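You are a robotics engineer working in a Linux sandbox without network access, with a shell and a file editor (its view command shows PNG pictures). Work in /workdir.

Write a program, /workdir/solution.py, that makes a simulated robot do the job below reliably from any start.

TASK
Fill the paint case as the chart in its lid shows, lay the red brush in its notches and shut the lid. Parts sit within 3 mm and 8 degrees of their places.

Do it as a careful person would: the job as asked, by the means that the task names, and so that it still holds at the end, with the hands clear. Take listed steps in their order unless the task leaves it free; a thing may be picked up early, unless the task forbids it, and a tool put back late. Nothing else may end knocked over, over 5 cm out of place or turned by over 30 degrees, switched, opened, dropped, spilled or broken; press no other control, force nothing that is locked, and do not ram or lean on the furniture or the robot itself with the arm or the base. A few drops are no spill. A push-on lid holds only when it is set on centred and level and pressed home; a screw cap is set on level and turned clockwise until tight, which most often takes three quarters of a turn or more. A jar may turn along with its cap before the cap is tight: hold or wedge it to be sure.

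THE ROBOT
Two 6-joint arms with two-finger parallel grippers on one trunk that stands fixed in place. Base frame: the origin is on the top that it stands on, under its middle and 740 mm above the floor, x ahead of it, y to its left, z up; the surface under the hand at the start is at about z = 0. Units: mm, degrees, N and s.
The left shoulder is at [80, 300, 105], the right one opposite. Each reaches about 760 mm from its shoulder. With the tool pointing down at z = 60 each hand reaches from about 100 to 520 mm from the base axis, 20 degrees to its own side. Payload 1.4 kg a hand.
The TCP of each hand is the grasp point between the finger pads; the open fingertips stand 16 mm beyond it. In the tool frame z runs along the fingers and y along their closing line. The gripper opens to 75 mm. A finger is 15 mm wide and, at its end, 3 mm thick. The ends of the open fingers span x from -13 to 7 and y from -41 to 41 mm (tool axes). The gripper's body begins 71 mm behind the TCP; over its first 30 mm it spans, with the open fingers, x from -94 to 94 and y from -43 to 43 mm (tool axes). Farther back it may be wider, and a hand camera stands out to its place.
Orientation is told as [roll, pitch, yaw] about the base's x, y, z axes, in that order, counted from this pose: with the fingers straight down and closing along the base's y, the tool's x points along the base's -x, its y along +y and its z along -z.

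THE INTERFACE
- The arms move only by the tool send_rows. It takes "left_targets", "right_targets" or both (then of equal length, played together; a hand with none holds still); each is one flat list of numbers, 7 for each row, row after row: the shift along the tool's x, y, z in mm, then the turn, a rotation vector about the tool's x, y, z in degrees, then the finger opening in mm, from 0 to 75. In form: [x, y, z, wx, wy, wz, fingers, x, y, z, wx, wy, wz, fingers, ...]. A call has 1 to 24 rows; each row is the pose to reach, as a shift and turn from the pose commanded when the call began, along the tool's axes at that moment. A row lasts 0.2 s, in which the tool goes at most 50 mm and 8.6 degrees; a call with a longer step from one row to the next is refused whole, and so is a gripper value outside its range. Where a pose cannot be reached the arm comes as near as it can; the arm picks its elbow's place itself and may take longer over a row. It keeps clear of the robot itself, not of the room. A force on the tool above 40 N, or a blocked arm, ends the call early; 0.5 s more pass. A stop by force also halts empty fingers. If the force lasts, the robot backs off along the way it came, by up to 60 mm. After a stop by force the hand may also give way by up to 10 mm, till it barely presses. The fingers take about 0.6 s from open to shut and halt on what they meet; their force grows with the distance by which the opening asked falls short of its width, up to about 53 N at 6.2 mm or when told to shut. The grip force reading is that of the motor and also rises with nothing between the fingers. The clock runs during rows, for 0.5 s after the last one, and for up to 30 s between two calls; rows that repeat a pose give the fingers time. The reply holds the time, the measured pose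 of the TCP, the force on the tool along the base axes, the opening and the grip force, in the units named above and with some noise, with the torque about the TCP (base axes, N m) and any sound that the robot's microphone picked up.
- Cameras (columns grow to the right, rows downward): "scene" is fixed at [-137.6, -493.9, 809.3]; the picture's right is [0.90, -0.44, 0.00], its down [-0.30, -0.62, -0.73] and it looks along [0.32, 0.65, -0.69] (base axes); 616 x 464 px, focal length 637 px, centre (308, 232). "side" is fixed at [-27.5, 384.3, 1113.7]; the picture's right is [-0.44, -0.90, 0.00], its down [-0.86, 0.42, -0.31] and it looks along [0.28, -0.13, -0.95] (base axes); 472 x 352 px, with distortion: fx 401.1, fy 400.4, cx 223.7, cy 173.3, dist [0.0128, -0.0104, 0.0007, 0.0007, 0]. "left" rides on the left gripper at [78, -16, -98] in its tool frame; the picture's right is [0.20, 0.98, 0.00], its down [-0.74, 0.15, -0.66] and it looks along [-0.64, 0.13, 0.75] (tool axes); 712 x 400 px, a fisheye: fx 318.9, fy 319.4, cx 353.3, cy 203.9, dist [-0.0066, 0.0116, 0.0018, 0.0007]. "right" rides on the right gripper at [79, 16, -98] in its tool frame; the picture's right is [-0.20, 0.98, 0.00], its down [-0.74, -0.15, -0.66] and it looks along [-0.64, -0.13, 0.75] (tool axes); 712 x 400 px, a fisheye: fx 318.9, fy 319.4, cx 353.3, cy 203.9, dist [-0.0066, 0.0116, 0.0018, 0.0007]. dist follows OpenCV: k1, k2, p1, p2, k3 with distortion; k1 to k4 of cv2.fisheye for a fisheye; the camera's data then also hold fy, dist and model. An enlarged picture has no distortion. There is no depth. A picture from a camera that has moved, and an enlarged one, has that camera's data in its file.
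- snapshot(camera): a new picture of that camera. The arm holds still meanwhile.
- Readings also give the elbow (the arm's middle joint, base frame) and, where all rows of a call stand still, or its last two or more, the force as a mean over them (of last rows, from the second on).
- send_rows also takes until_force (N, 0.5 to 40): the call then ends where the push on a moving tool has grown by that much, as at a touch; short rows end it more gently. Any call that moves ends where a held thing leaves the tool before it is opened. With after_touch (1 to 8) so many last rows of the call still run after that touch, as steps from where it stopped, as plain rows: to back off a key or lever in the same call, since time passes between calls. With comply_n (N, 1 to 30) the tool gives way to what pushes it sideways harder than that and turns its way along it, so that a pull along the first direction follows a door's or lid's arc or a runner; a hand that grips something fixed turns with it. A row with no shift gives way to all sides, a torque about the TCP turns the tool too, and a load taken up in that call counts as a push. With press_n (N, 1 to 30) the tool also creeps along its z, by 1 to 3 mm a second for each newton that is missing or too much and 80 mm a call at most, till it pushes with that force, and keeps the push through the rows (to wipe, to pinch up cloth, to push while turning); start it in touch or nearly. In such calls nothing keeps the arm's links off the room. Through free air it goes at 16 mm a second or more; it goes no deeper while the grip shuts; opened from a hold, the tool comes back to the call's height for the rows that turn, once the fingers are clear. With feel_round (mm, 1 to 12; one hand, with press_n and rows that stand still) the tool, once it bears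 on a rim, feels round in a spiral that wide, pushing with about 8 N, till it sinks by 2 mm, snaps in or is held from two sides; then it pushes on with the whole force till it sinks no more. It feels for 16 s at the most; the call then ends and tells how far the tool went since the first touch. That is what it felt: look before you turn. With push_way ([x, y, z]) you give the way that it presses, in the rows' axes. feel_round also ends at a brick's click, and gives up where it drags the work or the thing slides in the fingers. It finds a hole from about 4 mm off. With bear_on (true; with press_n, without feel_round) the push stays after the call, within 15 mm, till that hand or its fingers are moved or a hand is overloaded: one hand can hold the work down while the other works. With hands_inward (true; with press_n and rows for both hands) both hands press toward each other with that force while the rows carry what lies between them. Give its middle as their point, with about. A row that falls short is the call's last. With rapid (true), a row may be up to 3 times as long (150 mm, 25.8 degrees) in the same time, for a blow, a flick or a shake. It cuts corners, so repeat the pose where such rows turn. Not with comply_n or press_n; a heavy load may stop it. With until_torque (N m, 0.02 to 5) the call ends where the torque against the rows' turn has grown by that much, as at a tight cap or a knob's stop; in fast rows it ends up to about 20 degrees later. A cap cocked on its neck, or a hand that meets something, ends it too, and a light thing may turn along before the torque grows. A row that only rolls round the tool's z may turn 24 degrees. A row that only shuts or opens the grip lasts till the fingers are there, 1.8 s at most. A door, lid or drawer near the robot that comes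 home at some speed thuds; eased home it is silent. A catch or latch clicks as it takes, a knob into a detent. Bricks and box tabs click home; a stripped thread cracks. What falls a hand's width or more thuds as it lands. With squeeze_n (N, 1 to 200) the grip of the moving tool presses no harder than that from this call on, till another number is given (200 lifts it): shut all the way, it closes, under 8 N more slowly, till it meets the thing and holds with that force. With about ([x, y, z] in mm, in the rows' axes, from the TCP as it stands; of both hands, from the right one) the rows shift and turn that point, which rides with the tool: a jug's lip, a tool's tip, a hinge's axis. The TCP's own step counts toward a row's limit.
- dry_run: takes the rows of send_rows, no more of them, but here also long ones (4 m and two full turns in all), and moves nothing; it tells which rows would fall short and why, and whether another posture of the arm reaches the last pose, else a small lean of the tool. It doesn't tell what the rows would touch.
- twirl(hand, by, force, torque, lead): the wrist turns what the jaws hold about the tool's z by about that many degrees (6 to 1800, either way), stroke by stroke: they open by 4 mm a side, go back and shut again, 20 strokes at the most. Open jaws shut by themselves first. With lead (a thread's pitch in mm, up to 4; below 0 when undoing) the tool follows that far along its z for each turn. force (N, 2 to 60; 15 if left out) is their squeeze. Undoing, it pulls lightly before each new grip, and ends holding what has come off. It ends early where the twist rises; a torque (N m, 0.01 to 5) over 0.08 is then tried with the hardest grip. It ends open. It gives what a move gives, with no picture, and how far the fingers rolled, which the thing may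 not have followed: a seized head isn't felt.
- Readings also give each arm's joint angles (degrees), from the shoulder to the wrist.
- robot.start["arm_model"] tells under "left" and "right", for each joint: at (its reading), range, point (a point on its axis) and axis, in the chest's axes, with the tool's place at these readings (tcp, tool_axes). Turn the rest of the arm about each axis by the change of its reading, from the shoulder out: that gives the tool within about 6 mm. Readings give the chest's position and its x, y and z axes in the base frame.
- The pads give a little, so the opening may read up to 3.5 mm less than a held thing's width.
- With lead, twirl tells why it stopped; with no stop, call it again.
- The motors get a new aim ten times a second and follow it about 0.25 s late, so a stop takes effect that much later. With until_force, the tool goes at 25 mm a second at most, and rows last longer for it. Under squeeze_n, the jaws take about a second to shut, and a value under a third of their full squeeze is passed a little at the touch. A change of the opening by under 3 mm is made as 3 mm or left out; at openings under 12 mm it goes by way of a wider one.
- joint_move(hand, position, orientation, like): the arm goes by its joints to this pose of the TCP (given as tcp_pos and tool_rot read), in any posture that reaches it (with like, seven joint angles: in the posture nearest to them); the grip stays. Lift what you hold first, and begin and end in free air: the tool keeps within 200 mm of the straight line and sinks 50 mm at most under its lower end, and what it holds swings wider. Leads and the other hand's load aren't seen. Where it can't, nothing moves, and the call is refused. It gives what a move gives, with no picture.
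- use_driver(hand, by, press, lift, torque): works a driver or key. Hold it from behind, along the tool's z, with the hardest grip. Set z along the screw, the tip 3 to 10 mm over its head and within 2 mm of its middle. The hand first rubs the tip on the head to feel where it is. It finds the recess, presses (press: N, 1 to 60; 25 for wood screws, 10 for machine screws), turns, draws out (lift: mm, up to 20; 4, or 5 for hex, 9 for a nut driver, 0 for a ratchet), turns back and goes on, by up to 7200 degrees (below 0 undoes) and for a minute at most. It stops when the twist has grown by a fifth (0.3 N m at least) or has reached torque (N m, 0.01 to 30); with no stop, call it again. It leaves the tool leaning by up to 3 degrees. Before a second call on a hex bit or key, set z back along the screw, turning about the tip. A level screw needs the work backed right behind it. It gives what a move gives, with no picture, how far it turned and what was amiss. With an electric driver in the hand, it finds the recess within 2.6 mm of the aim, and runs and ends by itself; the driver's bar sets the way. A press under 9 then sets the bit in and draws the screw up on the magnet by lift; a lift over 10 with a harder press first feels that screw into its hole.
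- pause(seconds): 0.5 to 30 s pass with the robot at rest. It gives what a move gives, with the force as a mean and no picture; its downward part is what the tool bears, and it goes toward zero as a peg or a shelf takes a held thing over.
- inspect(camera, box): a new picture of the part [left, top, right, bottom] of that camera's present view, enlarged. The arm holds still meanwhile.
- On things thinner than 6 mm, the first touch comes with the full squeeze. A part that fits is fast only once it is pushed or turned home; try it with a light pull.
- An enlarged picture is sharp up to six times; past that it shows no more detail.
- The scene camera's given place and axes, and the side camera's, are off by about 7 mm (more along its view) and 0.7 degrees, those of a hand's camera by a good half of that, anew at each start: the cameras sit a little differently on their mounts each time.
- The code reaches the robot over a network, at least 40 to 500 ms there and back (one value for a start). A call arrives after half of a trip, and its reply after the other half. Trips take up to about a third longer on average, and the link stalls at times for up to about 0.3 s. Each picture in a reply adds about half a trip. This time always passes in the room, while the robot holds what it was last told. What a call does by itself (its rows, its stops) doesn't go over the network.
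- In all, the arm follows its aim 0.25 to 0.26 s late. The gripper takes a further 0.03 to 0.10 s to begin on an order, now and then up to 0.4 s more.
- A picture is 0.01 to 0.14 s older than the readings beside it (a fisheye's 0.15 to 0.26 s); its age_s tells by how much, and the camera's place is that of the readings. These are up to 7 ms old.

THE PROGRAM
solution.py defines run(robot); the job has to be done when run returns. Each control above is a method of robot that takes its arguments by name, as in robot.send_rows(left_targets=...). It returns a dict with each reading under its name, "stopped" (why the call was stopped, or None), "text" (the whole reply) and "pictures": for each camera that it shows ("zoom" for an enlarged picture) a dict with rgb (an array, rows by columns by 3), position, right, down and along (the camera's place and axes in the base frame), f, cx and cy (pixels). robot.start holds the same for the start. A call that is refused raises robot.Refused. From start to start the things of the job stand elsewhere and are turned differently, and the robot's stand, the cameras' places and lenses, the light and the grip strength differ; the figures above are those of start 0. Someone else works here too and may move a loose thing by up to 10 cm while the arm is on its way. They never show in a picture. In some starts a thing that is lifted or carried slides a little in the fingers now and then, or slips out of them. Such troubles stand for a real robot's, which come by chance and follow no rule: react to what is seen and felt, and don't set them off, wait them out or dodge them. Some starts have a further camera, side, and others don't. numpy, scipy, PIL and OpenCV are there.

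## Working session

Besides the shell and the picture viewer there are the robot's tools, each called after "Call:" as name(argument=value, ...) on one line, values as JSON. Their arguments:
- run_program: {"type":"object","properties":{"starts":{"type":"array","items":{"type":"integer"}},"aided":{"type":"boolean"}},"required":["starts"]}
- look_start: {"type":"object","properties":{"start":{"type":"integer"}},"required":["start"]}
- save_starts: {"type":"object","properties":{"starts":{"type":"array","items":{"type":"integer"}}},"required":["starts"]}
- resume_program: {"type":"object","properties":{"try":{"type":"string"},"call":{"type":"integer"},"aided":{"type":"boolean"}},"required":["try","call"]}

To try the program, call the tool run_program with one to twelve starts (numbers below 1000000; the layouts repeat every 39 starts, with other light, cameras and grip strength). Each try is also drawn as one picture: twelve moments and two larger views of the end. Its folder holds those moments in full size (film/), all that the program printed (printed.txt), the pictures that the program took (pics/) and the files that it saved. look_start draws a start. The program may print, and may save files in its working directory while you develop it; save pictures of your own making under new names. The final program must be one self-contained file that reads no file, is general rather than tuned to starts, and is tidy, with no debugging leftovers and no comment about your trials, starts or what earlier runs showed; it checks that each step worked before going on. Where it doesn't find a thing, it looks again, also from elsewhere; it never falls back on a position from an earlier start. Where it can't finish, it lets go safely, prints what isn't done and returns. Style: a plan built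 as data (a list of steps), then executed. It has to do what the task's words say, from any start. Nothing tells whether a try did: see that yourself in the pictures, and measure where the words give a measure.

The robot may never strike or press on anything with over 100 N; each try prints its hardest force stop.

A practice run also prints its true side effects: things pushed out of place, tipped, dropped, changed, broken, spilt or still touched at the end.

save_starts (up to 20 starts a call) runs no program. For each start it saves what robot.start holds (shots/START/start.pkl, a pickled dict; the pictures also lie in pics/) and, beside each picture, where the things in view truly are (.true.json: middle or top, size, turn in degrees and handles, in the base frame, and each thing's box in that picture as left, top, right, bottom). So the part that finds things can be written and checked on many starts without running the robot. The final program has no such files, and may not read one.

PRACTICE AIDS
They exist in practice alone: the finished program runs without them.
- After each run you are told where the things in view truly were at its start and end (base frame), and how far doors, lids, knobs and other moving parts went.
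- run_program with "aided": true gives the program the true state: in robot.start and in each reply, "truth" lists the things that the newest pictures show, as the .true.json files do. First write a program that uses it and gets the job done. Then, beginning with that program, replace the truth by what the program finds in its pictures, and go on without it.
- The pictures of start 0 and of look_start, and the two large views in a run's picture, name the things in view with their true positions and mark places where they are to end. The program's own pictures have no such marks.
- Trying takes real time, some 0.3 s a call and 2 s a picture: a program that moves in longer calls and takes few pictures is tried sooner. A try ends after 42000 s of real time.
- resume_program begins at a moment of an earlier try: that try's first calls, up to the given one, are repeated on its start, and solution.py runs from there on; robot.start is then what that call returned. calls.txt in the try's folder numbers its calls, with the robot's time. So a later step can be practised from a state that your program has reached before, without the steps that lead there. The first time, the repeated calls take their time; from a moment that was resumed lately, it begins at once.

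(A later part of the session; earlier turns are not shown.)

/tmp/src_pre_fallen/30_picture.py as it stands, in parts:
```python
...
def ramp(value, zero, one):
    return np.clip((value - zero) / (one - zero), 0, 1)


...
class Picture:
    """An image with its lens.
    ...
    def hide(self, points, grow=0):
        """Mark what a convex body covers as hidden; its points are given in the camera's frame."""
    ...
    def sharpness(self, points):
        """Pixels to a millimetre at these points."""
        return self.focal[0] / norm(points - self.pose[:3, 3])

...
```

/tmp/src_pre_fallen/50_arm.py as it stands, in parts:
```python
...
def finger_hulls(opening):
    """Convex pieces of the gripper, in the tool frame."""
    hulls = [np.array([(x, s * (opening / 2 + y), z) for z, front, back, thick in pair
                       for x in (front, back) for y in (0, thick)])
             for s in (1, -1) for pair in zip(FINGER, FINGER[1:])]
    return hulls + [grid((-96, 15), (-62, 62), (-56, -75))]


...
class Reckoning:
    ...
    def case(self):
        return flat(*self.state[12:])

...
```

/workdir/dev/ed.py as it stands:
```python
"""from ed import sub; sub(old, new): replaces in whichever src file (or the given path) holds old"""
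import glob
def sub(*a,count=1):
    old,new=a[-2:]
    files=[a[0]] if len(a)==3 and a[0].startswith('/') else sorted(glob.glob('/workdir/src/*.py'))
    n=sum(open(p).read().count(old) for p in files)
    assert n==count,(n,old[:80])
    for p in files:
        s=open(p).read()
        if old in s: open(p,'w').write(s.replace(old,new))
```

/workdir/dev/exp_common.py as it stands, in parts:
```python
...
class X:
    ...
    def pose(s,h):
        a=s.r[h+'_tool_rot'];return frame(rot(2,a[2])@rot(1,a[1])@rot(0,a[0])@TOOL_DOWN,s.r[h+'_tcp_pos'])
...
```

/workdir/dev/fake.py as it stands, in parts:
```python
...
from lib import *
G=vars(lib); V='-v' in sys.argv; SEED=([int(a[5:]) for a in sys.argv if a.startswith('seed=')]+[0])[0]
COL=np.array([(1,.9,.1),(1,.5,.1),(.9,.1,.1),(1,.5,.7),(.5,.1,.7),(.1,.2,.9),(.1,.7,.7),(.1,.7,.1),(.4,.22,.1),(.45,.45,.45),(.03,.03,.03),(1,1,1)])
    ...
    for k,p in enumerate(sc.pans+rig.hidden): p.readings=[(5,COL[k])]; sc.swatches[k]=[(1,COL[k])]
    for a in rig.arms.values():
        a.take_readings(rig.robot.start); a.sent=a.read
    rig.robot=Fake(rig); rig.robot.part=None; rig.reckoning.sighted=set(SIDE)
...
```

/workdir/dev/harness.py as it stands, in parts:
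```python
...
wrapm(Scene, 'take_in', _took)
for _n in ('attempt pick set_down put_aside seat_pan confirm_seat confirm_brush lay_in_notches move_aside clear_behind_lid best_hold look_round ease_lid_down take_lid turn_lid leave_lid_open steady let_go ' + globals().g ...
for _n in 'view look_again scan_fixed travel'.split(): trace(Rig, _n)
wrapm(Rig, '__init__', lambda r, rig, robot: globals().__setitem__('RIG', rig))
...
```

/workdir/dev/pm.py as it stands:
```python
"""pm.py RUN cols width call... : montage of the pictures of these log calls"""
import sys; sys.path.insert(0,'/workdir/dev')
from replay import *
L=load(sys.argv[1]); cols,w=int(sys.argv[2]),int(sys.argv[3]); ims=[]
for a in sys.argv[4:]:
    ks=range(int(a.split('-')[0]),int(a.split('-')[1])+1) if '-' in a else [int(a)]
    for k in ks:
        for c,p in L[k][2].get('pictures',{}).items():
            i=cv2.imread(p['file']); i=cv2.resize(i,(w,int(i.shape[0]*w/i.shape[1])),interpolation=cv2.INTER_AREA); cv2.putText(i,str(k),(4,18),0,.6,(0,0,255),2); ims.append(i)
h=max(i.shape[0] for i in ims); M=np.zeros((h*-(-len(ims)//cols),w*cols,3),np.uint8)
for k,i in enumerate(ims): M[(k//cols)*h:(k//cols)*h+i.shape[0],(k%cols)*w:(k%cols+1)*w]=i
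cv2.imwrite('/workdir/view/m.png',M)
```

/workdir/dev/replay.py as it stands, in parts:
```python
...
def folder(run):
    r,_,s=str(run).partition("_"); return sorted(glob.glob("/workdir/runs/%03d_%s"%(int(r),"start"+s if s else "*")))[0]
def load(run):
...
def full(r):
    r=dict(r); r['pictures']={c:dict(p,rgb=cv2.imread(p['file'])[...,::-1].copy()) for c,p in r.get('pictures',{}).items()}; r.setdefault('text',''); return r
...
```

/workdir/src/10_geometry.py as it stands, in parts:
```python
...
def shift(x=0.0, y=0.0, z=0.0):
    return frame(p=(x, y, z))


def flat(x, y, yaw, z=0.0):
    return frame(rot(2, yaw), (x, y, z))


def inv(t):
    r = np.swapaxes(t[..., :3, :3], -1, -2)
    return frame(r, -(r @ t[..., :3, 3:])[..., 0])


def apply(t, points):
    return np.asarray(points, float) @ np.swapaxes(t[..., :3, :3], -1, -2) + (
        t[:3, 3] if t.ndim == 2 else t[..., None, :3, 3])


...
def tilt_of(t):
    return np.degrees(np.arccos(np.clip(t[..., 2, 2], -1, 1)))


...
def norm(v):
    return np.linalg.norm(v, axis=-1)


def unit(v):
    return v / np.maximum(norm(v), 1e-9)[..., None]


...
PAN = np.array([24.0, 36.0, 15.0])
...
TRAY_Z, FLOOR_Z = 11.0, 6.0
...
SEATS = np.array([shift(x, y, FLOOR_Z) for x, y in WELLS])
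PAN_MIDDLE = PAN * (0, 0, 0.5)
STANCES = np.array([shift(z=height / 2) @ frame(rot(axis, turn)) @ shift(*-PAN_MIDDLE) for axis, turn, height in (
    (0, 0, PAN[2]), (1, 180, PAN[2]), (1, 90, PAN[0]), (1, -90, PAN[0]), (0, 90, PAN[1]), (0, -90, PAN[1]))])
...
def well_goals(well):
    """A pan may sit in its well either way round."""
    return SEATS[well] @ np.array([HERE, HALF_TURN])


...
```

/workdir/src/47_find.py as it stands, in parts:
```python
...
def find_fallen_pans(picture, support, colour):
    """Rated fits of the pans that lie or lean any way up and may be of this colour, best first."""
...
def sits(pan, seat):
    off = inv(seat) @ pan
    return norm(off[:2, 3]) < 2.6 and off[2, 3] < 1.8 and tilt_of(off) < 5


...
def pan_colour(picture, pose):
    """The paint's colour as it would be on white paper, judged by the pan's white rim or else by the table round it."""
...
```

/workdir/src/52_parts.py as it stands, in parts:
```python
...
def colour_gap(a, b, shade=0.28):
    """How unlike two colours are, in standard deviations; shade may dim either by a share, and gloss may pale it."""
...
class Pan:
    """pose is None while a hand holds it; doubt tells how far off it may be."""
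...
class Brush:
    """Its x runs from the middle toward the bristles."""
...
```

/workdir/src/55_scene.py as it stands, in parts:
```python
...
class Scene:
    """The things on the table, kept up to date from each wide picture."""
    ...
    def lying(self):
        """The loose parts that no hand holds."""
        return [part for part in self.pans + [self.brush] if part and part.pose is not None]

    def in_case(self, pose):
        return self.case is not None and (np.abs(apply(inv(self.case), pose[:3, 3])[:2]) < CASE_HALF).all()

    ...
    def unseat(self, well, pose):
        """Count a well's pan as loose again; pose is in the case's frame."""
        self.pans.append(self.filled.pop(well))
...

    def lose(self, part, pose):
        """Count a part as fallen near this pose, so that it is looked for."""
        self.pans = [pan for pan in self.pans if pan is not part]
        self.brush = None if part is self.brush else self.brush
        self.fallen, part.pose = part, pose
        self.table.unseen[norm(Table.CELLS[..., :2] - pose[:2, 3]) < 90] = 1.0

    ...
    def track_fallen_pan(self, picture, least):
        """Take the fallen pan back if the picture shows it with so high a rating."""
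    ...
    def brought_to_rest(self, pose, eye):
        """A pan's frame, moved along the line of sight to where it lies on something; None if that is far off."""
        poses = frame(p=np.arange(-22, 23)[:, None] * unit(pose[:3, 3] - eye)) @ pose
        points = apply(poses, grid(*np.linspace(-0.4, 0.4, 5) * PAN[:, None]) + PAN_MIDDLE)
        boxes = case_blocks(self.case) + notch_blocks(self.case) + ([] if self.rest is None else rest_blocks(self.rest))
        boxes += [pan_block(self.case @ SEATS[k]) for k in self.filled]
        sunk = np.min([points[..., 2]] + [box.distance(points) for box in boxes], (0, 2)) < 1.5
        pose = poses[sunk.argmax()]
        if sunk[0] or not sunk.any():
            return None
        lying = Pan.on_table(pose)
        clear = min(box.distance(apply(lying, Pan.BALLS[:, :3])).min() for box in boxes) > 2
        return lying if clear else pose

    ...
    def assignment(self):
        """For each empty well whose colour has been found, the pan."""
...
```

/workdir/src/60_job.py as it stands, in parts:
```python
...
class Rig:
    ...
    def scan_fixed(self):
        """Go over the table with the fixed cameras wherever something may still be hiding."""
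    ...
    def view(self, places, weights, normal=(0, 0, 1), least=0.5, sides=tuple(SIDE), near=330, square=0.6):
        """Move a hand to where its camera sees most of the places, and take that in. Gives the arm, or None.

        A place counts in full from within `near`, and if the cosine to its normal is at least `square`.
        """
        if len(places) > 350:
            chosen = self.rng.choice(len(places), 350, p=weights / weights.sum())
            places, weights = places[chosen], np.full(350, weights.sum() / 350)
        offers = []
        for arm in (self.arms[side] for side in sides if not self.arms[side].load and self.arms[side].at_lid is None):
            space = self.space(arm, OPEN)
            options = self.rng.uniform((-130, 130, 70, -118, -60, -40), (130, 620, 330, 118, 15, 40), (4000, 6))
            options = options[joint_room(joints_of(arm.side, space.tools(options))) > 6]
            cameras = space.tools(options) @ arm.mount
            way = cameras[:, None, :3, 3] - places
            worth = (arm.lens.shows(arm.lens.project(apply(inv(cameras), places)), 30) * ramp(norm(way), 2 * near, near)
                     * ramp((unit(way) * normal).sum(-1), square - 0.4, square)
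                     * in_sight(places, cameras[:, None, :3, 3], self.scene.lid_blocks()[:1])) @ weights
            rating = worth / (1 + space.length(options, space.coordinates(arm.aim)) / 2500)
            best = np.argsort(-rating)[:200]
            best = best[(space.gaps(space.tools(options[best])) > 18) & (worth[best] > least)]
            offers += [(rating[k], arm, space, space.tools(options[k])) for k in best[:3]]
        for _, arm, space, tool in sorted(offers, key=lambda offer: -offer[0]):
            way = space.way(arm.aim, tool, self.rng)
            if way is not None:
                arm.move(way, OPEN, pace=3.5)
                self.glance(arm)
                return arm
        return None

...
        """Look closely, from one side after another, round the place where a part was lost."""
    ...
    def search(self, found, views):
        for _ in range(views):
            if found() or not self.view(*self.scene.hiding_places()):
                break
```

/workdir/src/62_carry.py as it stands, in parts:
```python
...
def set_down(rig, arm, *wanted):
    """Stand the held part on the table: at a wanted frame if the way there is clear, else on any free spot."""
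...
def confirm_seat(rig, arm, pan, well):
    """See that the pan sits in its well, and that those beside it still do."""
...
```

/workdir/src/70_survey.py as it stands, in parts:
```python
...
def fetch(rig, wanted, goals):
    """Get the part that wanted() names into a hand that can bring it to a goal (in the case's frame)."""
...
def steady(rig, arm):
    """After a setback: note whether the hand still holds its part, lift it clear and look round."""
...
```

```bash
cd /workdir; cat > /tmp/e2.py <<'EOF'
import sys; sys.path.insert(0,'/workdir/dev')
from ed import sub
sub('''    def look_where_it_fell(self, found):''','''    def look_where_it_fell(self):''')
sub("            if found() or scene.fallen is None:\n                break","            if scene.fallen is None:\n                break")
sub('''        self.look_where_it_fell(found)
        if not found():
            self.scene.table.unseen = np.maximum(self.scene.table.unseen, 0.15)
            self.scan_fixed()
            self.search(found, 8)
''','''        self.scene.table.unseen = np.maximum(self.scene.table.unseen, 0.15)
        self.scan_fixed()
        self.search(found, 8)
''')
sub('''            self.brush = known or Brush(pose, doubt)
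''','''            self.brush, self.fallen = known or Brush(pose, doubt), None if isinstance(self.fallen, Brush) else self.fallen
''')
sub('''                steady(rig, arm)
        return setback
''','''                steady(rig, arm)
        with suppress(Exception):
            rig.look_where_it_fell()
        return setback
''')
sub('''        self.pans[-1].pose = self.case @ pose
''','''        self.pans[-1].pose, self.pans[-1].doubt = self.case @ pose, 4.0
''')
sub('''            if k == well if pose is None else not sits(pose, SEATS[k]):
                scene.unseat(k, SEATS[k] if pose is None else pose)
''','''            if pose is not None and not sits(pose, SEATS[k]):
                scene.unseat(k, pose)
            elif pose is None and k == well:
                scene.lose(scene.filled.pop(k), scene.case @ SEATS[k])
''')
sub('''def fill_well(rig, well):
    arm = fetch(rig, lambda: rig.scene.assignment().get(well), well_goals(well))
''','''def is_in_after_all(rig, well):
    """Take a second look at a pan that is at its well but was not seen to sit there."""
    pan, seat = rig.scene.assignment().get(well), (rig.scene.case @ SEATS[well])[:3, 3]
    if pan in rig.scene.lying() and not pan.tumbled and norm(pan.pose[:3, 3] - seat) < 7:
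        arm = rig.view(seat[None] + (0, 0, PAN[2]), np.ones(1), near=160, square=0.9)
        with suppress(Setback):
            arm and confirm_seat(rig, arm, pan, well)
    return well in rig.scene.filled


def fill_well(rig, well):
    if is_in_after_all(rig, well):
        return
    arm = fetch(rig, lambda: rig.scene.assignment().get(well), well_goals(well))
''')
sub('''    scene = rig.scene
    for arm in rig.arms.values():
        if arm.load and arm.load.part is wanted():
            return arm
        if arm.load:
            set_down(rig, arm)
    if wanted() is None:
''','''    scene = rig.scene
    for arm in rig.arms.values():
        if arm.load and arm.load.part is wanted():
            return arm
        if arm.load:
            set_down(rig, arm)
    rig.look_where_it_fell()
    if wanted() is None:
''')
EOF
python /tmp/e2.py; grep -n "LYING_Z\|LET_GO_Z\|\.grips(\|seen_closely\|ALIKE\|best_colour" src/*.py dev/oracle.py dev/harness.py | cut -c1-170; cat src/64_lid.py; cat dev/ctx.py dev/replay.py
```

```text
src/52_parts.py:21:def best_colour(readings, sharp_enough):
src/52_parts.py:64:        return best_colour(self.readings, CLOSE)
src/52_parts.py:167:        return self.grips(self.pose, (-24, 24))
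src/55_scene.py:220:        chart = np.array([best_colour(self.swatches[k], 1.0) for k in wells])
src/62_carry.py:65:    grips = part.grips(part.pose) + (part.makeshift_grips() if makeshift else [])
src/62_carry.py:111:        grips, onward = part.grips(part.on_table(part.pose)), np.full(len(spots), -np.inf)


# ---------------------------------------------------------------------------
# Turning the lid
# ---------------------------------------------------------------------------

OVERLAP, PLAY, LET_DOWN = 17.0, 9.0, -4.0


def fork_frame(x, flip, slope, slant, angle):
    """The tool frame, in the case's, and the opening that put the lid's edge between the fingers.

    The fingers point along a lid of the angle slope, turned sideways by slant. Over the last degrees the
    lower one stays above the case's rim and slides out from under the lid; angles below 0 draw it on.
    """
    edge = apply(lid_frame(HERE, max(angle, 0)), (x, -LID_LENGTH, LID_INNER))
    axes = frame(rot(0, -slope), edge)
    skew, thick = np.radians(slope - max(angle, 0)), LID_OUTER - LID_INNER
    depth = OVERLAP + thick * max(0.0, -np.sin(skew))
    outer = PLAY + max(thick * np.cos(skew), thick / np.cos(skew) + depth * np.tan(skew))
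    inner = max(min(0.0, depth * np.tan(skew)) - PLAY * ramp(angle, 80, LID_OPEN), outer - 3 - OPEN)
    opening, tip = min(OPEN, outer - inner), apply(axes, (0, depth, inner))
    if tip[2] < TRAY_Z + 4:
        tip[1:] = edge[1] + (edge[2] - TRAY_Z - 4) / np.tan(np.radians(slope)) + 3 * min(angle, 0), TRAY_Z + 4
    r = axes[:3, :3] @ rot(2, slant) @ rot(0, -90) @ rot(2, 90 + 90 * flip)
    return frame(r, tip + axes[:3, 2] * opening / 2) @ shift(z=-TIP_Z), opening


@dataclass
class Fork:
    """A way to turn the lid with its edge loosely between the open fingers, so that it can neither fall nor slam.

    first and last are the fingers' slope and slant with the lid open and at the angle end.
    """
    arm: Arm
    x: float
    flip: int
    first: np.ndarray
    last: np.ndarray
    end: float

    def at(self, angle):
        slope, slant = self.last + (self.first - self.last) * ramp(angle, max(self.end, 0), LID_OPEN)
        return fork_frame(self.x, self.flip, slope, slant, angle)

    def sweep(self, case, start, end, step):
        angles = np.linspace(start, end, int(abs(end - start) / step) + 2)
        tools, openings = zip(*map(self.at, angles))
        return angles, case @ np.array(tools), np.array(openings)

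    def drawn_back(self, case, angle, distance):
        slope = self.first[0] if angle == LID_OPEN else self.last[0]
        return case @ shift(*rot(0, -slope) @ (0, -distance, 0)) @ self.at(angle)[0]


def lid_shell(case, angle):
    """The lid as a hollow tray with its tab."""
    lid, (x, y) = lid_frame(case, max(angle, 0)), (CASE_HALF[0], -LID_LENGTH)
    return [block(lid, low, high) for low, high in (
        ((-x, y, 13), (x, 0, LID_OUTER)), ((-x, y, LID_INNER), (x, y + 7, LID_OUTER)),
        ((-x, y, LID_INNER), (7 - x, 0, LID_OUTER)), ((x - 7, y, LID_INNER), (x, 0, LID_OUTER)),
        ((-19, y - 13, 8), (19, y, LID_OUTER + 1)))]


def rate_fork_frames(rig, space, angle, tools, openings):
    """How well a hand can stand at these frames with the lid at the angle; -inf if not at all."""
    room = joint_room(joints_of(space.side, tools))
    gaps = np.full(len(tools), -99.0)
    gaps[room > 4] = space.gaps(shift(z=8 * (angle < 20)) @ tools[room > 4])
    for k in np.flatnonzero(gaps > 2):
        gaps[k] = min(gaps[k], 8 + Space(space.side, lid_shell(rig.scene.case, angle), openings[k]).gaps(tools[k])[0])
    return np.where(gaps > 2, np.minimum(gaps, 12) + 0.4 * np.minimum(room, 14), -np.inf)


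def ways_to_fork(rig, end, sides=tuple(SIDE)):
    """Forks that can turn the lid from open to the angle, best first."""
    scene, found = rig.scene, []
    slants = np.arange(-60, 61, 15)
    starts = grid((47, 55, 65, 75, 88, 100, 112), slants)
    ends = grid([slope for slope in (30, 37, 45, 55, 65, 75) if abs(slope - max(end, 0)) <= 55], slants)
    for side in sides:
        arm, mate = rig.arms[side], rig.arms[other(side)]
        space = Space(side, scene.low_blocks() + [scene.table], OPEN, None, mate.balls(rig.berth(mate)))

        def best(x, flip, options, angle):
            tools, openings = zip(*(fork_frame(x, flip, *option, angle) for option in options))
            ratings = rate_fork_frames(rig, space, angle, scene.case @ np.array(tools), openings)
            ratings -= 0.06 * np.abs(options[:, 1]) + 0.002 * np.maximum(np.abs(options[:, 0] - angle) - 15, 0) ** 2
            return [(ratings[k], options[k]) for k in np.argsort(-ratings)[:2] if ratings[k] > -np.inf]

        for x, flip in itertools.product((-104, -90, 90, 104) + (-50, 50) * (end > 20), (-1, 1)):
            firsts = best(x, flip, starts, LID_OPEN)
            for (a, first), (b, last) in itertools.product(firsts, best(x, flip, ends, end) if firsts else []):
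                fork = Fork(arm, x, flip, first, last, end)
                stops = [(LID_OPEN, fork.drawn_back(scene.case, LID_OPEN, 40), OPEN),
                         *list(zip(*fork.sweep(scene.case, LID_OPEN, end, 14)))[1:-1]]
                worst = min(rate_fork_frames(rig, space, angle, tool[None], [opening])[0] for angle, tool, opening in stops)
                if worst > -np.inf:
                    found.append((a + b + worst, fork))
                    break
    return [fork for _, fork in sorted(found, key=lambda pair: -pair[0])]


def take_lid(rig, fork):
    """Put the fingers round the open lid's edge and ease it forward."""
    arm, scene, case = fork.arm, rig.scene, rig.scene.case
    rig.park(rig.arms[other(arm.side)])
    rig.travel(arm, fork.drawn_back(case, LID_OPEN, 40), OPEN, wary=True)
    rig.glance(arm)
    if shifted(case, scene.case):
        raise Moved("the case")
    arm.follow([fork.drawn_back(scene.case, LID_OPEN, distance) for distance in (33, 16, 0)], [OPEN] * 3, 1)
    turn_lid(rig, fork, 95.0)
    if not feels_lid(arm):
        raise Setback("the lid is not between the fingers")
    turn_lid(rig, fork, fork.end)


def turn_lid(rig, fork, angle):
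    arm, scene = fork.arm, rig.scene
    angles, tools, openings = fork.sweep(scene.case, scene.lid, angle, 2.0)
    reached = -1
    try:
        arm.follow(tools, openings, 10)
    except Setback:
        reached = np.argmin(norm(tools[:, :3, 3] - arm.tool[:3, 3]))
        raise
    finally:
        arm.at_lid, scene.lid = tools[reached], max(angles[reached], 0)


def feels_lid(arm):
    """Whether the lid is between the fingers."""
    opening = arm.opening
    arm.move(opening=0, squeeze_n=4)
    width = arm.width
    arm.move(opening=opening)
    dbg('lid width', width)  #D
    return width > 8


def leave_lid_open(rig, fork):
    arm, scene = fork.arm, rig.scene
    if arm.at_lid is not None:
        try:
            turn_lid(rig, fork, LID_OPEN)
        finally:
            arm.at_lid, scene.lid = None, LID_OPEN
        arm.move([fork.drawn_back(scene.case, LID_OPEN, distance) for distance in (0, 40)], OPEN)
        rig.glance(arm)


def imagine_held_lid(rig, fork, question):
    """The answer to a question about the scene, if the lid were held by this fork."""
    fork.arm.at_lid, rig.scene.lid = rig.scene.case @ fork.at(fork.end)[0], fork.end
    try:
        return question()
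    finally:
        fork.arm.at_lid, rig.scene.lid = None, LID_OPEN


def best_hold(rig, parts):
    """The fork that leaves the other hand the best grips on parts behind the lid, or None."""
    def grips_left(fork, makeshift):
        return imagine_held_lid(rig, fork, lambda: [max(20 + best_grip(rig, part, makeshift), 0) for part in parts])

    forks = [(0.03 * angle - 0.4 * rank, fork) for side, angle in itertools.product(SIDE, (55.0, 30.0))
             for rank, fork in enumerate(ways_to_fork(rig, angle, [side]))]
    best, best_rating = None, 0.0
    for makeshift in (False, True):
        for liking, fork in forks:
            grips = grips_left(fork, makeshift) if liking > 0 or not makeshift else [0]
            if any(grips) and sum(grips) + liking > best_rating:
                best, best_rating = fork, sum(grips) + liking
        if best_rating > 21 * len(parts):
            break
    return best
from lib import *
from replay import load, full
_C={}
def ctx(run,k):
    """Picture (fingers hidden) and context of call k"""
    if run not in _C: _C[run]=(load(run),pickle.load(open('/tmp/rec_%s.pkl'%run,'rb'))[1])
    L,C=_C[run]; c=C[k]; data=list(full(L[k][2])['pictures'].values())[0]
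    p=Picture(data,c['gain']); p.pose=c['tool']@c['mount']
    for hull in finger_hulls(c['width']): p.hide(apply(inv(c['mount']),hull),p.focal[0]*0.002)
    return p,c
def crop(p,P,half=90,scale=4,pts=(),stretch=True):
    u=p.pixels(np.array([P]))[0].astype(int); x0,y0=np.clip(u-half,0,p.size-2*half)
    im=p.rgb[y0:y0+2*half,x0:x0+2*half]
    if stretch: im=255*np.clip(im/np.percentile(im,97),0,1)**.8
    im=cv2.resize(np.clip(im,0,255).astype(np.uint8),None,fx=scale,fy=scale,interpolation=cv2.INTER_CUBIC)
    for Q,c in pts:
        for v in p.pixels(Q):
            if (abs(v)<5000).all(): cv2.circle(im,tuple(np.round(((v-(x0,y0)+.5)*scale-.5)*16).astype(int).tolist()),20,c,-1,cv2.LINE_AA,4)
    return im
"""replay(run, upto) -> namespace with RIG after replaying logged replies; own=True uses the run's own solution.py"""
import sys,glob,pickle,os,time,cv2,numpy as np
class End(BaseException): pass
def folder(run):
    r,_,s=str(run).partition("_"); return sorted(glob.glob("/workdir/runs/%03d_%s"%(int(r),"start"+s if s else "*")))[0]
def load(run):
    d=folder(run); L=pickle.load(open(d+'/log.pkl','rb'))
    files=sorted(glob.glob(d+'/pics/*.png'),key=lambda f:(int(os.path.basename(f).split('_')[0]),f)); k=0
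    first=[f for f in files if os.path.basename(f).startswith('000_')]; rest=[f for f in files if f not in first]
    resumed=L[0][2]['clock']>1
    for c,p in L[0][2]['pictures'].items(): p['file']=rest.pop(0) if resumed else d+'/pics/000_%s.png'%c
    for n,kw,r in L[1:]:
        for c,p in r.get('pictures',{}).items(): p['file']=rest[k]; k+=1
    return L
def full(r):
    r=dict(r); r['pictures']={c:dict(p,rgb=cv2.imread(p['file'])[...,::-1].copy()) for c,p in r.get('pictures',{}).items()}; r.setdefault('text',''); return r
class Replay:
    class Refused(Exception): pass
    def __init__(s,run,upto=10**9): s.L=load(run); s.k=0; s.upto=upto; s.start=full(s.L[0][2])
    def __getattr__(s,name):
        def call(**kw):
            s.k+=1
            if s.k>s.upto or s.k>=len(s.L): raise End()
            if s.L[s.k][0]!=name: print('DIVERGED at',s.k,name,s.L[s.k][0]); raise End()
            return full(s.L[s.k][2])
        return call
def space(own=None,live=False):
    G={'__name__':'sol'}
    if own: exec(compile(open(folder(own)+'/solution.py').read(),'sol','exec'),G)
    else:
        for f in sorted(glob.glob('/workdir/src/*.py'))+['/workdir/dev/harness.py']: exec(compile(open(f).read(),f,'exec'),G)
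    G['LIVE']=live
    return G
def replay(run,upto=10**9,own=False,live=False,G=None):
    G=G or space(run if own else None,live); G['PX']=G['Proxy'](Replay(run,upto))
    try: G['_run'](G['PX'])
    except End: pass
    return G
```

```bash
cd /workdir/dev; cat lib.py | head -40; cat > t27.py <<'EOF'
"""track_fallen_pan on the drop data: t27.py RUN"""
from lib import *
import lib
from replay import load, full, folder
lib.short=lambda x:''; lib.dbg=lambda *a:None
run=sys.argv[1]; S=pickle.load(open(folder(run)+'/shots.pkl','rb')); L=load(run)
for s in S:
    k=s['k']
    p=Picture(list(full(L[k][2])['pictures'].values())[0],s['gain']); p.pose=s['pose']
    for hull in finger_hulls(s['width']): p.hide(apply(inv(s['mount']),hull),p.focal[0]*0.002)
    sc=Scene([]); sc.case=s['case']; sc.filled={j:None for j in s['filled']}
    pan=Pan(None,0,[(4,s['colour']*1.1)]); sc.lose(pan,shift(*s['at'])); t=time.time()
    sc.track_fallen_pan(p,0.6)
    T=[t_ for t_ in L[k][2].get('truth') or [] if t_['name']=='paint pan' and round(t_['centre'][2])!=14]
    if sc.fallen: print(s['n'],k,'none',s['colour'].round(1)); continue
    m=apply(pan.pose,PAN_MIDDLE); t_=min(T,key=lambda t:norm(m[:2]-(7,6)-t['centre'][:2]),default=None)
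    print(s['n'],k,'%.0fs'%(time.time()-t),s['colour'].round(1),m.round(0),'tilt %d'%tilt_of(pan.pose),'case' if sc.in_case(pan.pose) else '', '' if t_ is None else ((m-t_['centre']).round(0),t_['tilt']))
EOF
export OMP_NUM_THREADS=1; python t27.py 25_63 > /tmp/a.txt 2>&1 & python t27.py 23_42 > /tmp/b.txt 2>&1; wait; cat /tmp/a.txt; echo; cat /tmp/b.txt
```

```text
import sys,glob,pickle,time,json,os
sys.path.insert(0,'/workdir/dev')
dbg=lambda *a:None
for f in sorted(glob.glob('/workdir/src/*.py')): exec(compile(open(f).read(),f,'exec'))
np.set_printoptions(precision=2,suppress=True,linewidth=190)
def rpose(r,h):
    a=r[h+'_tool_rot'];return frame(rot(2,a[2])@rot(1,a[1])@rot(0,a[0])@TOOL_DOWN,r[h+'_tcp_pos'])
def loadlog(run): return pickle.load(open(glob.glob(f'/workdir/runs/{run}*')[0]+'/log.pkl','rb'))
def hide_hand0(p,T,w,grow=20):
    C=inv(p.pose)@T
    for s in(1,-1):
        for a,b in zip(FINGER,FINGER[1:]):
            pts=np.array([(x,s*(w/2+y),z) for z,f,bk,t in(a,b) for x in(f,bk) for y in(0,t)]);p.hide(apply(C,pts),grow)
    p.hide(apply(C,grid((-96,15),(-60,60),(-55,-75))),grow)
def draw(p,pts=(),scale=1):
    im=np.clip(p.rgb,0,255).astype(np.uint8).copy();im[p.hidden>0]=(im[p.hidden>0]*.6+(0,0,60)).astype(np.uint8)
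    if scale!=1: im=cv2.resize(im,None,fx=scale,fy=scale,interpolation=cv2.INTER_CUBIC)
    for P,c in pts:
        for u in p.pixels(P):
            if (abs(u)<5000).all(): cv2.circle(im,tuple(np.round(((u+.5)*scale-.5)*16).astype(int).tolist()),20,c,-1,cv2.LINE_AA,4)
    return im
def show(ims,cols=3,w=500,out='/workdir/view/m.png'):
    ims=[cv2.resize(i,(w,int(i.shape[0]*w/i.shape[1])),interpolation=cv2.INTER_AREA) for i in ims];h=max(i.shape[0] for i in ims)
    M=np.zeros((h*-(-len(ims)//cols),w*cols,3),np.uint8)
    for k,i in enumerate(ims): M[(k//cols)*h:(k//cols)*h+i.shape[0],(k%cols)*w:(k%cols+1)*w]=i
    cv2.imwrite(out,M[...,::-1])
0 55 none [0.3 0.2 0.1]
0 58 4s [0.3 0.2 0.1] [418. 169.  18.] tilt 3 case (array([ 79., -72.,  -4.]), 98)
0 61 none [0.3 0.2 0.1]
1 74 none [0.8 0.8 0.7]
1 77 none [0.8 0.8 0.7]
1 80 7s [0.8 0.8 0.7] [368. 192.  23.] tilt 18 case (array([9., 4., 4.]), 163)
2 97 6s [0.5 0.5 0.5] [355. 188.  22.] tilt 165 case (array([-1., -0.,  4.]), 166)
2 100 none [0.5 0.5 0.5]
2 103 7s [0.5 0.5 0.5] [365. 188.  22.] tilt 166 case (array([ 9., -0.,  4.]), 166)
3 117 5s [0.4 0.4 0.4] [561. 132.   8.] tilt 0  (array([13., 10., -0.]), 0)
3 121 4s [0.4 0.4 0.4] [452. 252.  12.] tilt 21  (array([ 9.,  9., -1.]), 21)
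3 124 none [0.4 0.4 0.4]
5 146 6s [0.1 0.1 0.1] [366. 191.  23.] tilt 162 case (array([10.,  9.,  5.]), 165)
5 149 8s [0.1 0.1 0.1] [381. 291.   8.] tilt 180  (array([ 9.,  9., -0.]), 180)
5 152 10s [0.1 0.1 0.1] [381. 289.   8.] tilt 180  (array([ 9.,  7., -0.]), 180)
6 164 none [0.6 0.6 0.6]
6 167 6s [0.6 0.6 0.6] [364. 187.  23.] tilt 17 case (array([8., 7., 4.]), 164)
6 170 8s [0.6 0.6 0.6] [381. 289.   8.] tilt 0  (array([ 9.,  7., -0.]), 180)
7 184 none [0.8 0.8 0.7]
7 187 9s [0.8 0.8 0.7] [573.   2.   8.] tilt 180  (array([16.,  9., -0.]), 180)
7 190 none [0.8 0.8 0.7]
8 207 5s [0.9 0.9 0.8] [328. 192.  19.] tilt 4 case (array([ 9.,  3., -1.]), 3)
8 211 none [0.9 0.9 0.8]
8 215 none [0.9 0.9 0.8]

0 38 3s [0.1 0.4 0.1] [ 244. -129.    8.] tilt 0  (array([ 1.,  4., -0.]), 0)
0 41 none [0.1 0.4 0.1]
0 44 3s [0.1 0.4 0.1] [ 241. -130.    8.] tilt 0  (array([-2.,  3., -0.]), 0)
3 61 none [0.3 0.2 0.4]
3 64 4s [0.3 0.2 0.4] [223. 305.   8.] tilt 180  
3 67 0s [0.3 0.2 0.4] [383. 269.   8.] tilt 180  
4 79 4s [0.5 0.1 0.1] [221. 304.   8.] tilt 180  
4 82 none [0.5 0.1 0.1]
4 85 1s [0.5 0.1 0.1] [387. 271.   8.] tilt 180  
6 100 none [0.2 0.1 0.1]
6 103 none [0.2 0.1 0.1]
6 106 none [0.2 0.1 0.1]
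7 121 4s [1.  0.9 0.9] [219. 304.   8.] tilt 0  
7 124 none [1.  0.9 0.9]
7 127 5s [1.  0.9 0.9] [217. 305.   8.] tilt 0  
9 151 none [0.5 0.5 0.5]
9 154 none [0.5 0.5 0.5]
9 157 2s [0.5 0.5 0.5] [ 554. -120.    8.] tilt 0  
10 169 2s [0.4 0.4 0.4] [563. -71.   8.] tilt 180  
10 172 none [0.4 0.4 0.4]
10 175 1s [0.4 0.4 0.4] [567. -73.   8.] tilt 180  
```

```bash
cd /workdir/dev; python pm.py 23_42 4 390 41 61 82 100 103 106 124 151 154 172 >/dev/null; cp ../view/m.png ../view/m2.png; python pm.py 25_63 4 390 55 58 61 74 77 100 211 215 >/dev/null; ls -la ../view/m*.png
```

```text
-rw-r--r-- 1 agent agent 1690063 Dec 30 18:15 ../view/m.png
-rw-r--r-- 1 agent agent 1886455 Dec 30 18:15 ../view/m2.png
```

View /workdir/view/m2.png

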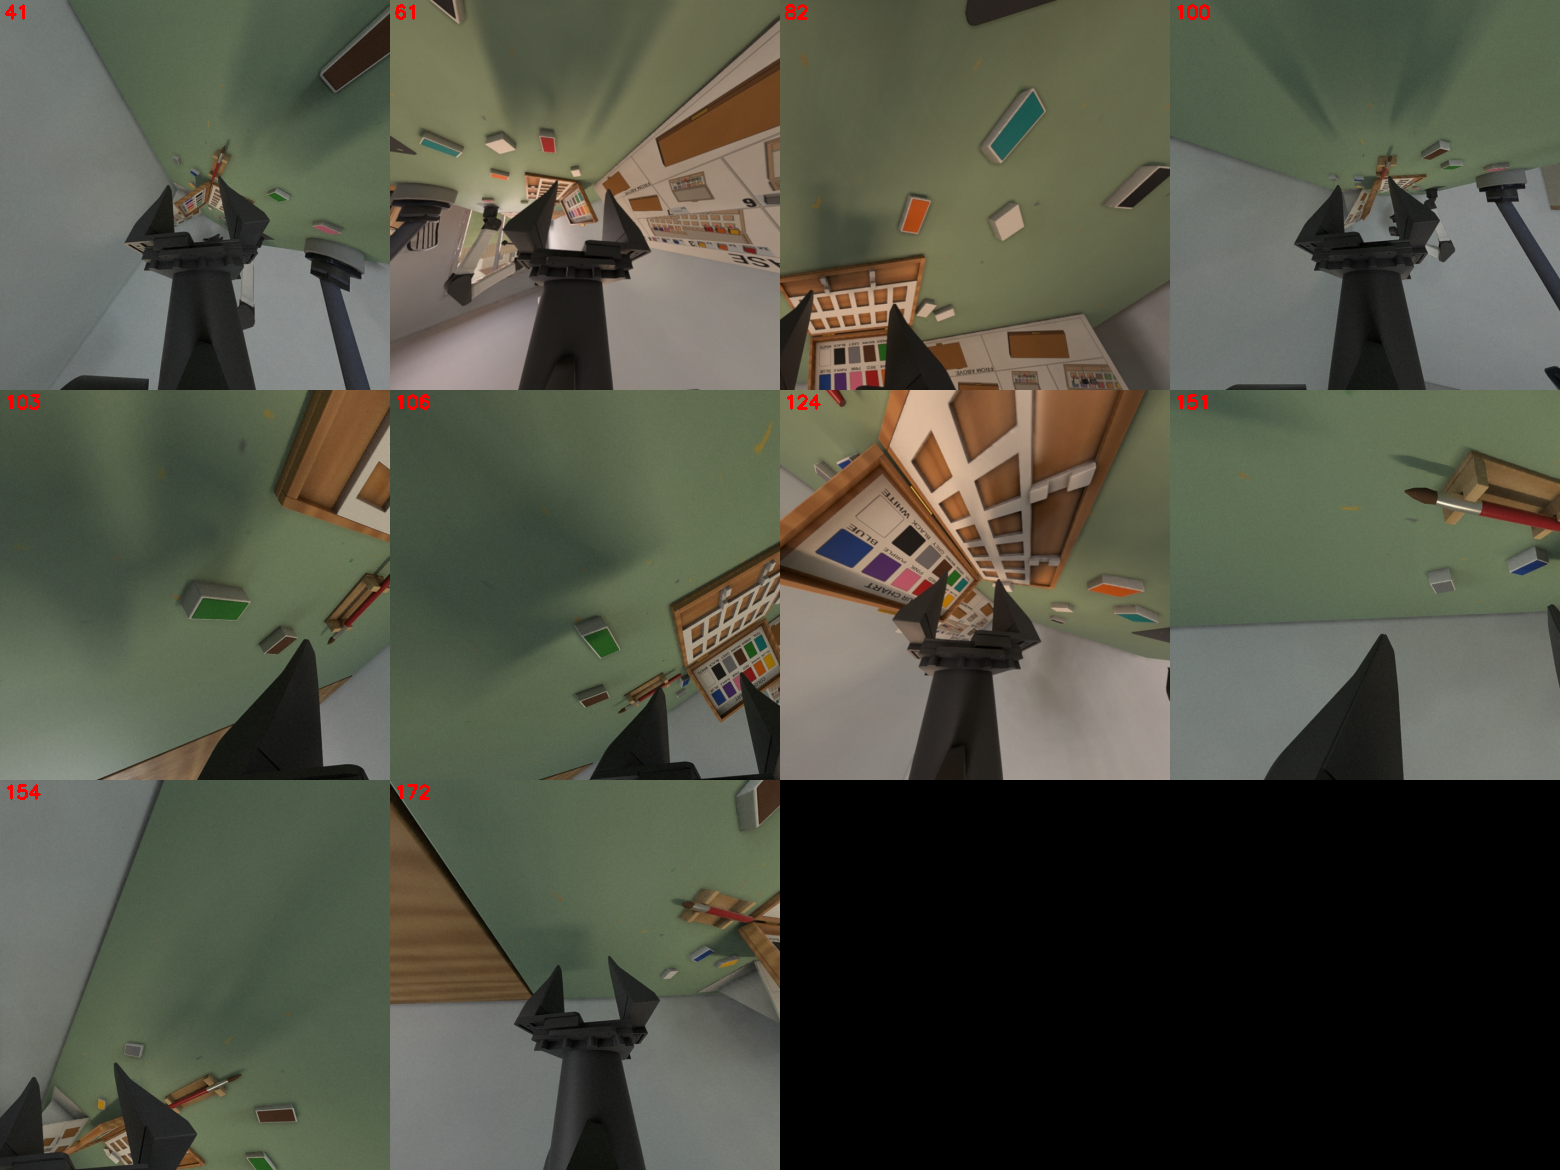

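View /workdir/view/m.png

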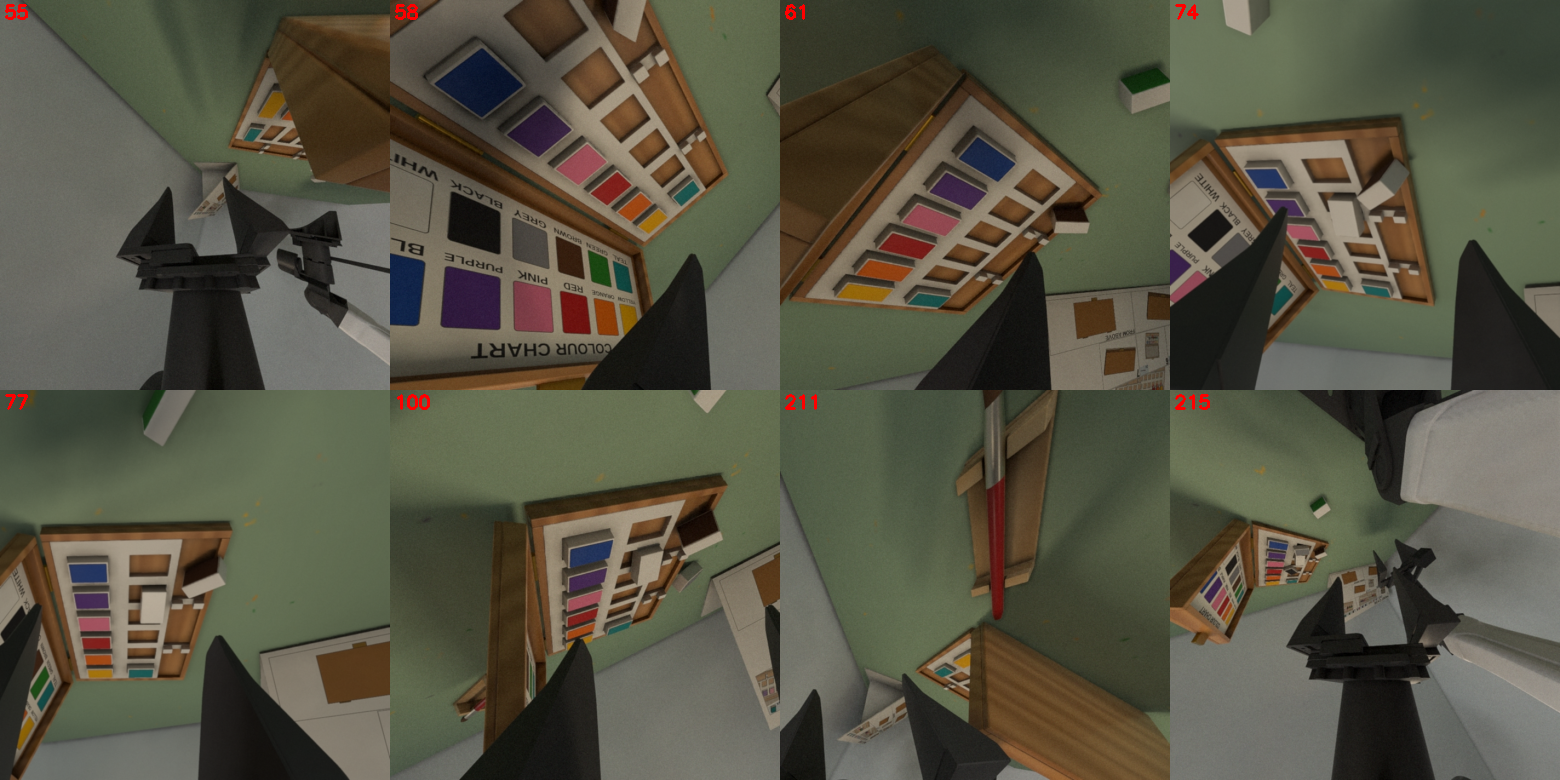

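```bash
cd /workdir/dev; cat > /tmp/t.py <<'EOF'
import sys; sys.path.insert(0,'/workdir/dev')
from lib import *
from replay import load, full, folder
run='25_63'; S=pickle.load(open(folder(run)+'/shots.pkl','rb')); L=load(run)
s=[s for s in S if s['k']==58][0]
p=Picture(list(full(L[58][2])['pictures'].values())[0],s['gain']); p.pose=s['pose']
for r,f in find_fallen_pans(p,lambda q:11.0,s['colour']*1.15)[:6]:
    c=pan_colour(p,f.pose); print(round(r,2),f.share,apply(inv(s['case']),f.pose[:3,3]),p.sharpness(f.pose[:3,3]),c,s['colour'],None if c is None else (colour_gap(c,s['colour']*1.15),colour_gap(c,s['colour']*1.15,.15)))
EOF
OMP_NUM_THREADS=1 python /tmp/t.py
```

```text
0.6 0.7256098 [ -7.34 -11.    13.39] 1.4889183622585367 None [0.28 0.17 0.1 ] None
0.6 0.7256098 [ -7.38 -11.04  13.34] 1.488609568781302 None [0.28 0.17 0.1 ] None
0.24 0.7820927 [15.12 44.16  3.97] 1.4991514411477131 None [0.28 0.17 0.1 ] None
0.23 0.7515705 [14.14 44.34  3.46] 1.4943483478845008 None [0.28 0.17 0.1 ] None
0.23 0.87060565 [-15.79  42.7    8.02] 1.4349549420170913 None [0.28 0.17 0.1 ] None
0.22 0.81870455 [ 6.51 45.24 -6.23] 1.4359561402010925 None [0.28 0.17 0.1 ] None
```

```bash
cd /workdir; cat > /tmp/e3.py <<'EOF'
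import sys; sys.path.insert(0,'/workdir/dev')
from ed import sub
sub("np.arange(-22, 23)[:, None]","np.arange(-14, 23)[:, None]")
sub("norm(pan.pose[:3, 3] - seat) < 7:","norm(pan.pose[:2, 3] - seat[:2]) < 8:")
sub('''square - 0.4, square)
''','''square - 0.4, square)
                     * ramp(-(unit(way) * cameras[:, None, :3, 2]).sum(-1), square - 0.5, square - 0.1)
''')
sub("A place counts in full from within `near`, and if the cosine to its normal is at least `square`.",
    "A place counts in full from within `near`, if the line of sight's cosines to its normal and to the camera's axis\n        are about as high as `square`.")
sub("/workdir/dev/harness.py","for _n in 'view look_again scan_fixed travel'.split()","for _n in 'view look_again scan_fixed travel look_where_it_fell'.split()")
sub("/workdir/dev/harness.py","steady let_go '","steady let_go is_in_after_all '")
sub("/workdir/dev/fake.py","    for a in rig.arms.values():\n        a.take_readings","""    if TUMBLE:
        for p in sc.pans[::2]: p.pose=p.pose@STANCES[r.integers(1,6)]
        for p in sc.pans[1:4:2]: p.pose=sc.case@flat(r.uniform(-100,100),r.uniform(-50,50),r.uniform(0,360),TRAY_Z)@STANCES[r.integers(0,3)]
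    for a in rig.arms.values():\n        a.take_readings""")
sub("/workdir/dev/fake.py","G=vars(lib);","G=vars(lib); TUMBLE='-t' in sys.argv;")
EOF
python /tmp/e3.py; cd dev; export OMP_NUM_THREADS=1 OPENBLAS_NUM_THREADS=1; timeout 500 python fake.py -v -t 6 > /tmp/a.txt 2>&1 & timeout 500 python fake.py -v -t 1 > /tmp/b.txt 2>&1; wait; cut -c1-200 /tmp/a.txt; tail -12 /tmp/b.txt | cut -c1-300
```

```text
  pick right pan [ 180 -159] 1 15.000000000000002 -0.0 -> [ 196 -179   12]
  pick right pan [ 196 -179] 1 36.0 -0.0 -> [ 201 -207   12]
  pick right pan [ 201 -207] 2 36.0 -0.0 -> [ 186 -204   12]
  pick right pan [ 186 -204] 1 36.0 -0.0 -> [ 152 -133   12]
  pick right pan [ 152 -133] 1 15.000000000000002 -0.0 -> [ 175 -163   12]
fill well 1 of the back row: it is not found, or no hand can take it
  pick right pan [ 175 -163] 1 15.000000000000002 -0.0 -> [ 156 -155   12]
  pick right pan [ 156 -155] 1 36.0 -0.0 -> [ 156 -157   12]
  pick right pan [ 156 -157] 1 36.0 -0.0 -> [ 204 -181   12]
  pick right pan [ 204 -181] 1 36.0 -0.0 -> [ 220 -201   12]
  pick right pan [ 220 -201] 1 15.000000000000002 -0.0 -> [ 141 -149   12]
fill well 1 of the back row: it is not found, or no hand can take it
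  pick right pan [ 141 -149] 1 36.0 -0.0 -> [ 231 -172   12]
  pick right pan [ 231 -172] 1 15.000000000000002 -0.0 -> [ 180 -157   12]
  pick right pan [ 180 -157] 1 15.000000000000002 -0.0 -> [ 153 -150   12]
  pick right pan [ 153 -150] 1 15.000000000000002 -0.0 -> [ 173 -165   12]
  pick right pan [ 173 -165] 1 15.000000000000002 -0.0 -> [ 120 -137   12]
fill well 1 of the back row: it is not found, or no hand can take it
  pick right pan [ 120 -137] 1 15.000000000000002 -0.0 -> [ 211 -129   12]
  pick right pan [ 211 -129] 1 36.0 -0.0 -> [ 177 -211   12]
  pick right pan [ 177 -211] 1 36.0 -0.0 -> [ 211 -174   12]
  pick right pan [ 211 -174] 1 36.0 -0.0 -> [ 144 -125   12]
  pick right pan [ 144 -125] 1 15.000000000000002 -0.0 -> [ 207 -175   12]
fill well 1 of the back row: it is not found, or no hand can take it
  pick right pan [ 207 -175] 1 36.0 -0.0 -> [ 219 -184   12]
  pick right pan [ 219 -184] 1 15.000000000000002 -0.0 -> [ 121 -132   12]
  pick right pan [ 121 -132] 1 15.000000000000002 -0.0 -> [145 -85  12]
  pick right pan [145 -85] 1 15.000000000000002 -0.0 -> [ 184 -107   12]
  pick right pan [ 184 -107] 1 36.0 -0.0 -> [  99 -116   12]
fill well 1 of the back row: it is not found, or no hand can take it
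  pick right pan [  99 -116] 1 36.0 -0.0 -> [ 108 -108   12]
  pick right pan [ 108 -108] 1 36.0 -0.0 -> [157 -85  12]
  pick right pan [157 -85] 1 36.0 -0.0 -> [ 239 -177   12]
  pick right pan [ 239 -177] 1 36.0 -0.0 -> [ 204 -166   12]
  pick right pan [ 204 -166] 1 15.000000000000002 -0.0 -> [ 143 -182   12]
fill well 1 of the back row: it is not found, or no hand can take it
  pick right pan [ 143 -182] 0 36.0 -0.8 -> [ 170 -114   12]
  pick right pan [ 170 -114] 1 36.0 -0.0 -> [ 116 -120   12]
  pick right pan [ 116 -120] 1 36.0 -0.0 -> [ 200 -163   12]
  pick right pan [ 200 -163] 0 36.0 -0.0 -> [ 244 -158   12]
  pick right pan [ 244 -158] 1 36.0 -0.0 -> [ 184 -191   12]
fill well 1 of the back row: it is not found, or no hand can take it
6 LEFT fill well 1 of the back row 103s 377 via*35; !fill well 1 of the back row: it is not found, or no hand can take it*7 {'z': (-1.0, 'pan[ 244 -158]:move/lower/set_down/fetch')}
  pick right pan [128 -78] 0 15.000000000000002 -0.0 -> [205 -82  12]
  pick right pan [205 -82] 0 15.000000000000002 -0.0 -> [123 -82  12]
  pick right pan [123 -82] 0 15.000000000000002 -0.0 -> [150 -69  12]
  pick right pan [150 -69] 0 15.000000000000002 -0.0 -> [193 -66  12]
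fill well 1 of the back row: it is not found, or no hand can take it
  pick right pan [193 -66] -1 36.0 -0.8 -> [164 -98  12]
  pick right pan [164 -98] 0 36.0 -0.0 -> [  98 -112   12]
  pick right pan [  98 -112] 1 15.000000000000002 -0.0 -> [155 -84  12]
  pick right pan [155 -84] 0 15.000000000000002 -0.0 -> [142 -56  12]
  pick right pan [142 -56] -0 15.000000000000002 -0.0 -> [181 -46  12]
fill well 1 of the back row: it is not found, or no hand can take it
1 LEFT fill well 1 of the back row 109s 407 lid(l 90 55); via*36; !fill well 1 of the back row: it is not found, or no hand can take it*7 {'z': (-1.0, 'pan[142 -56]:move/lower/set_down/fetch')}
```

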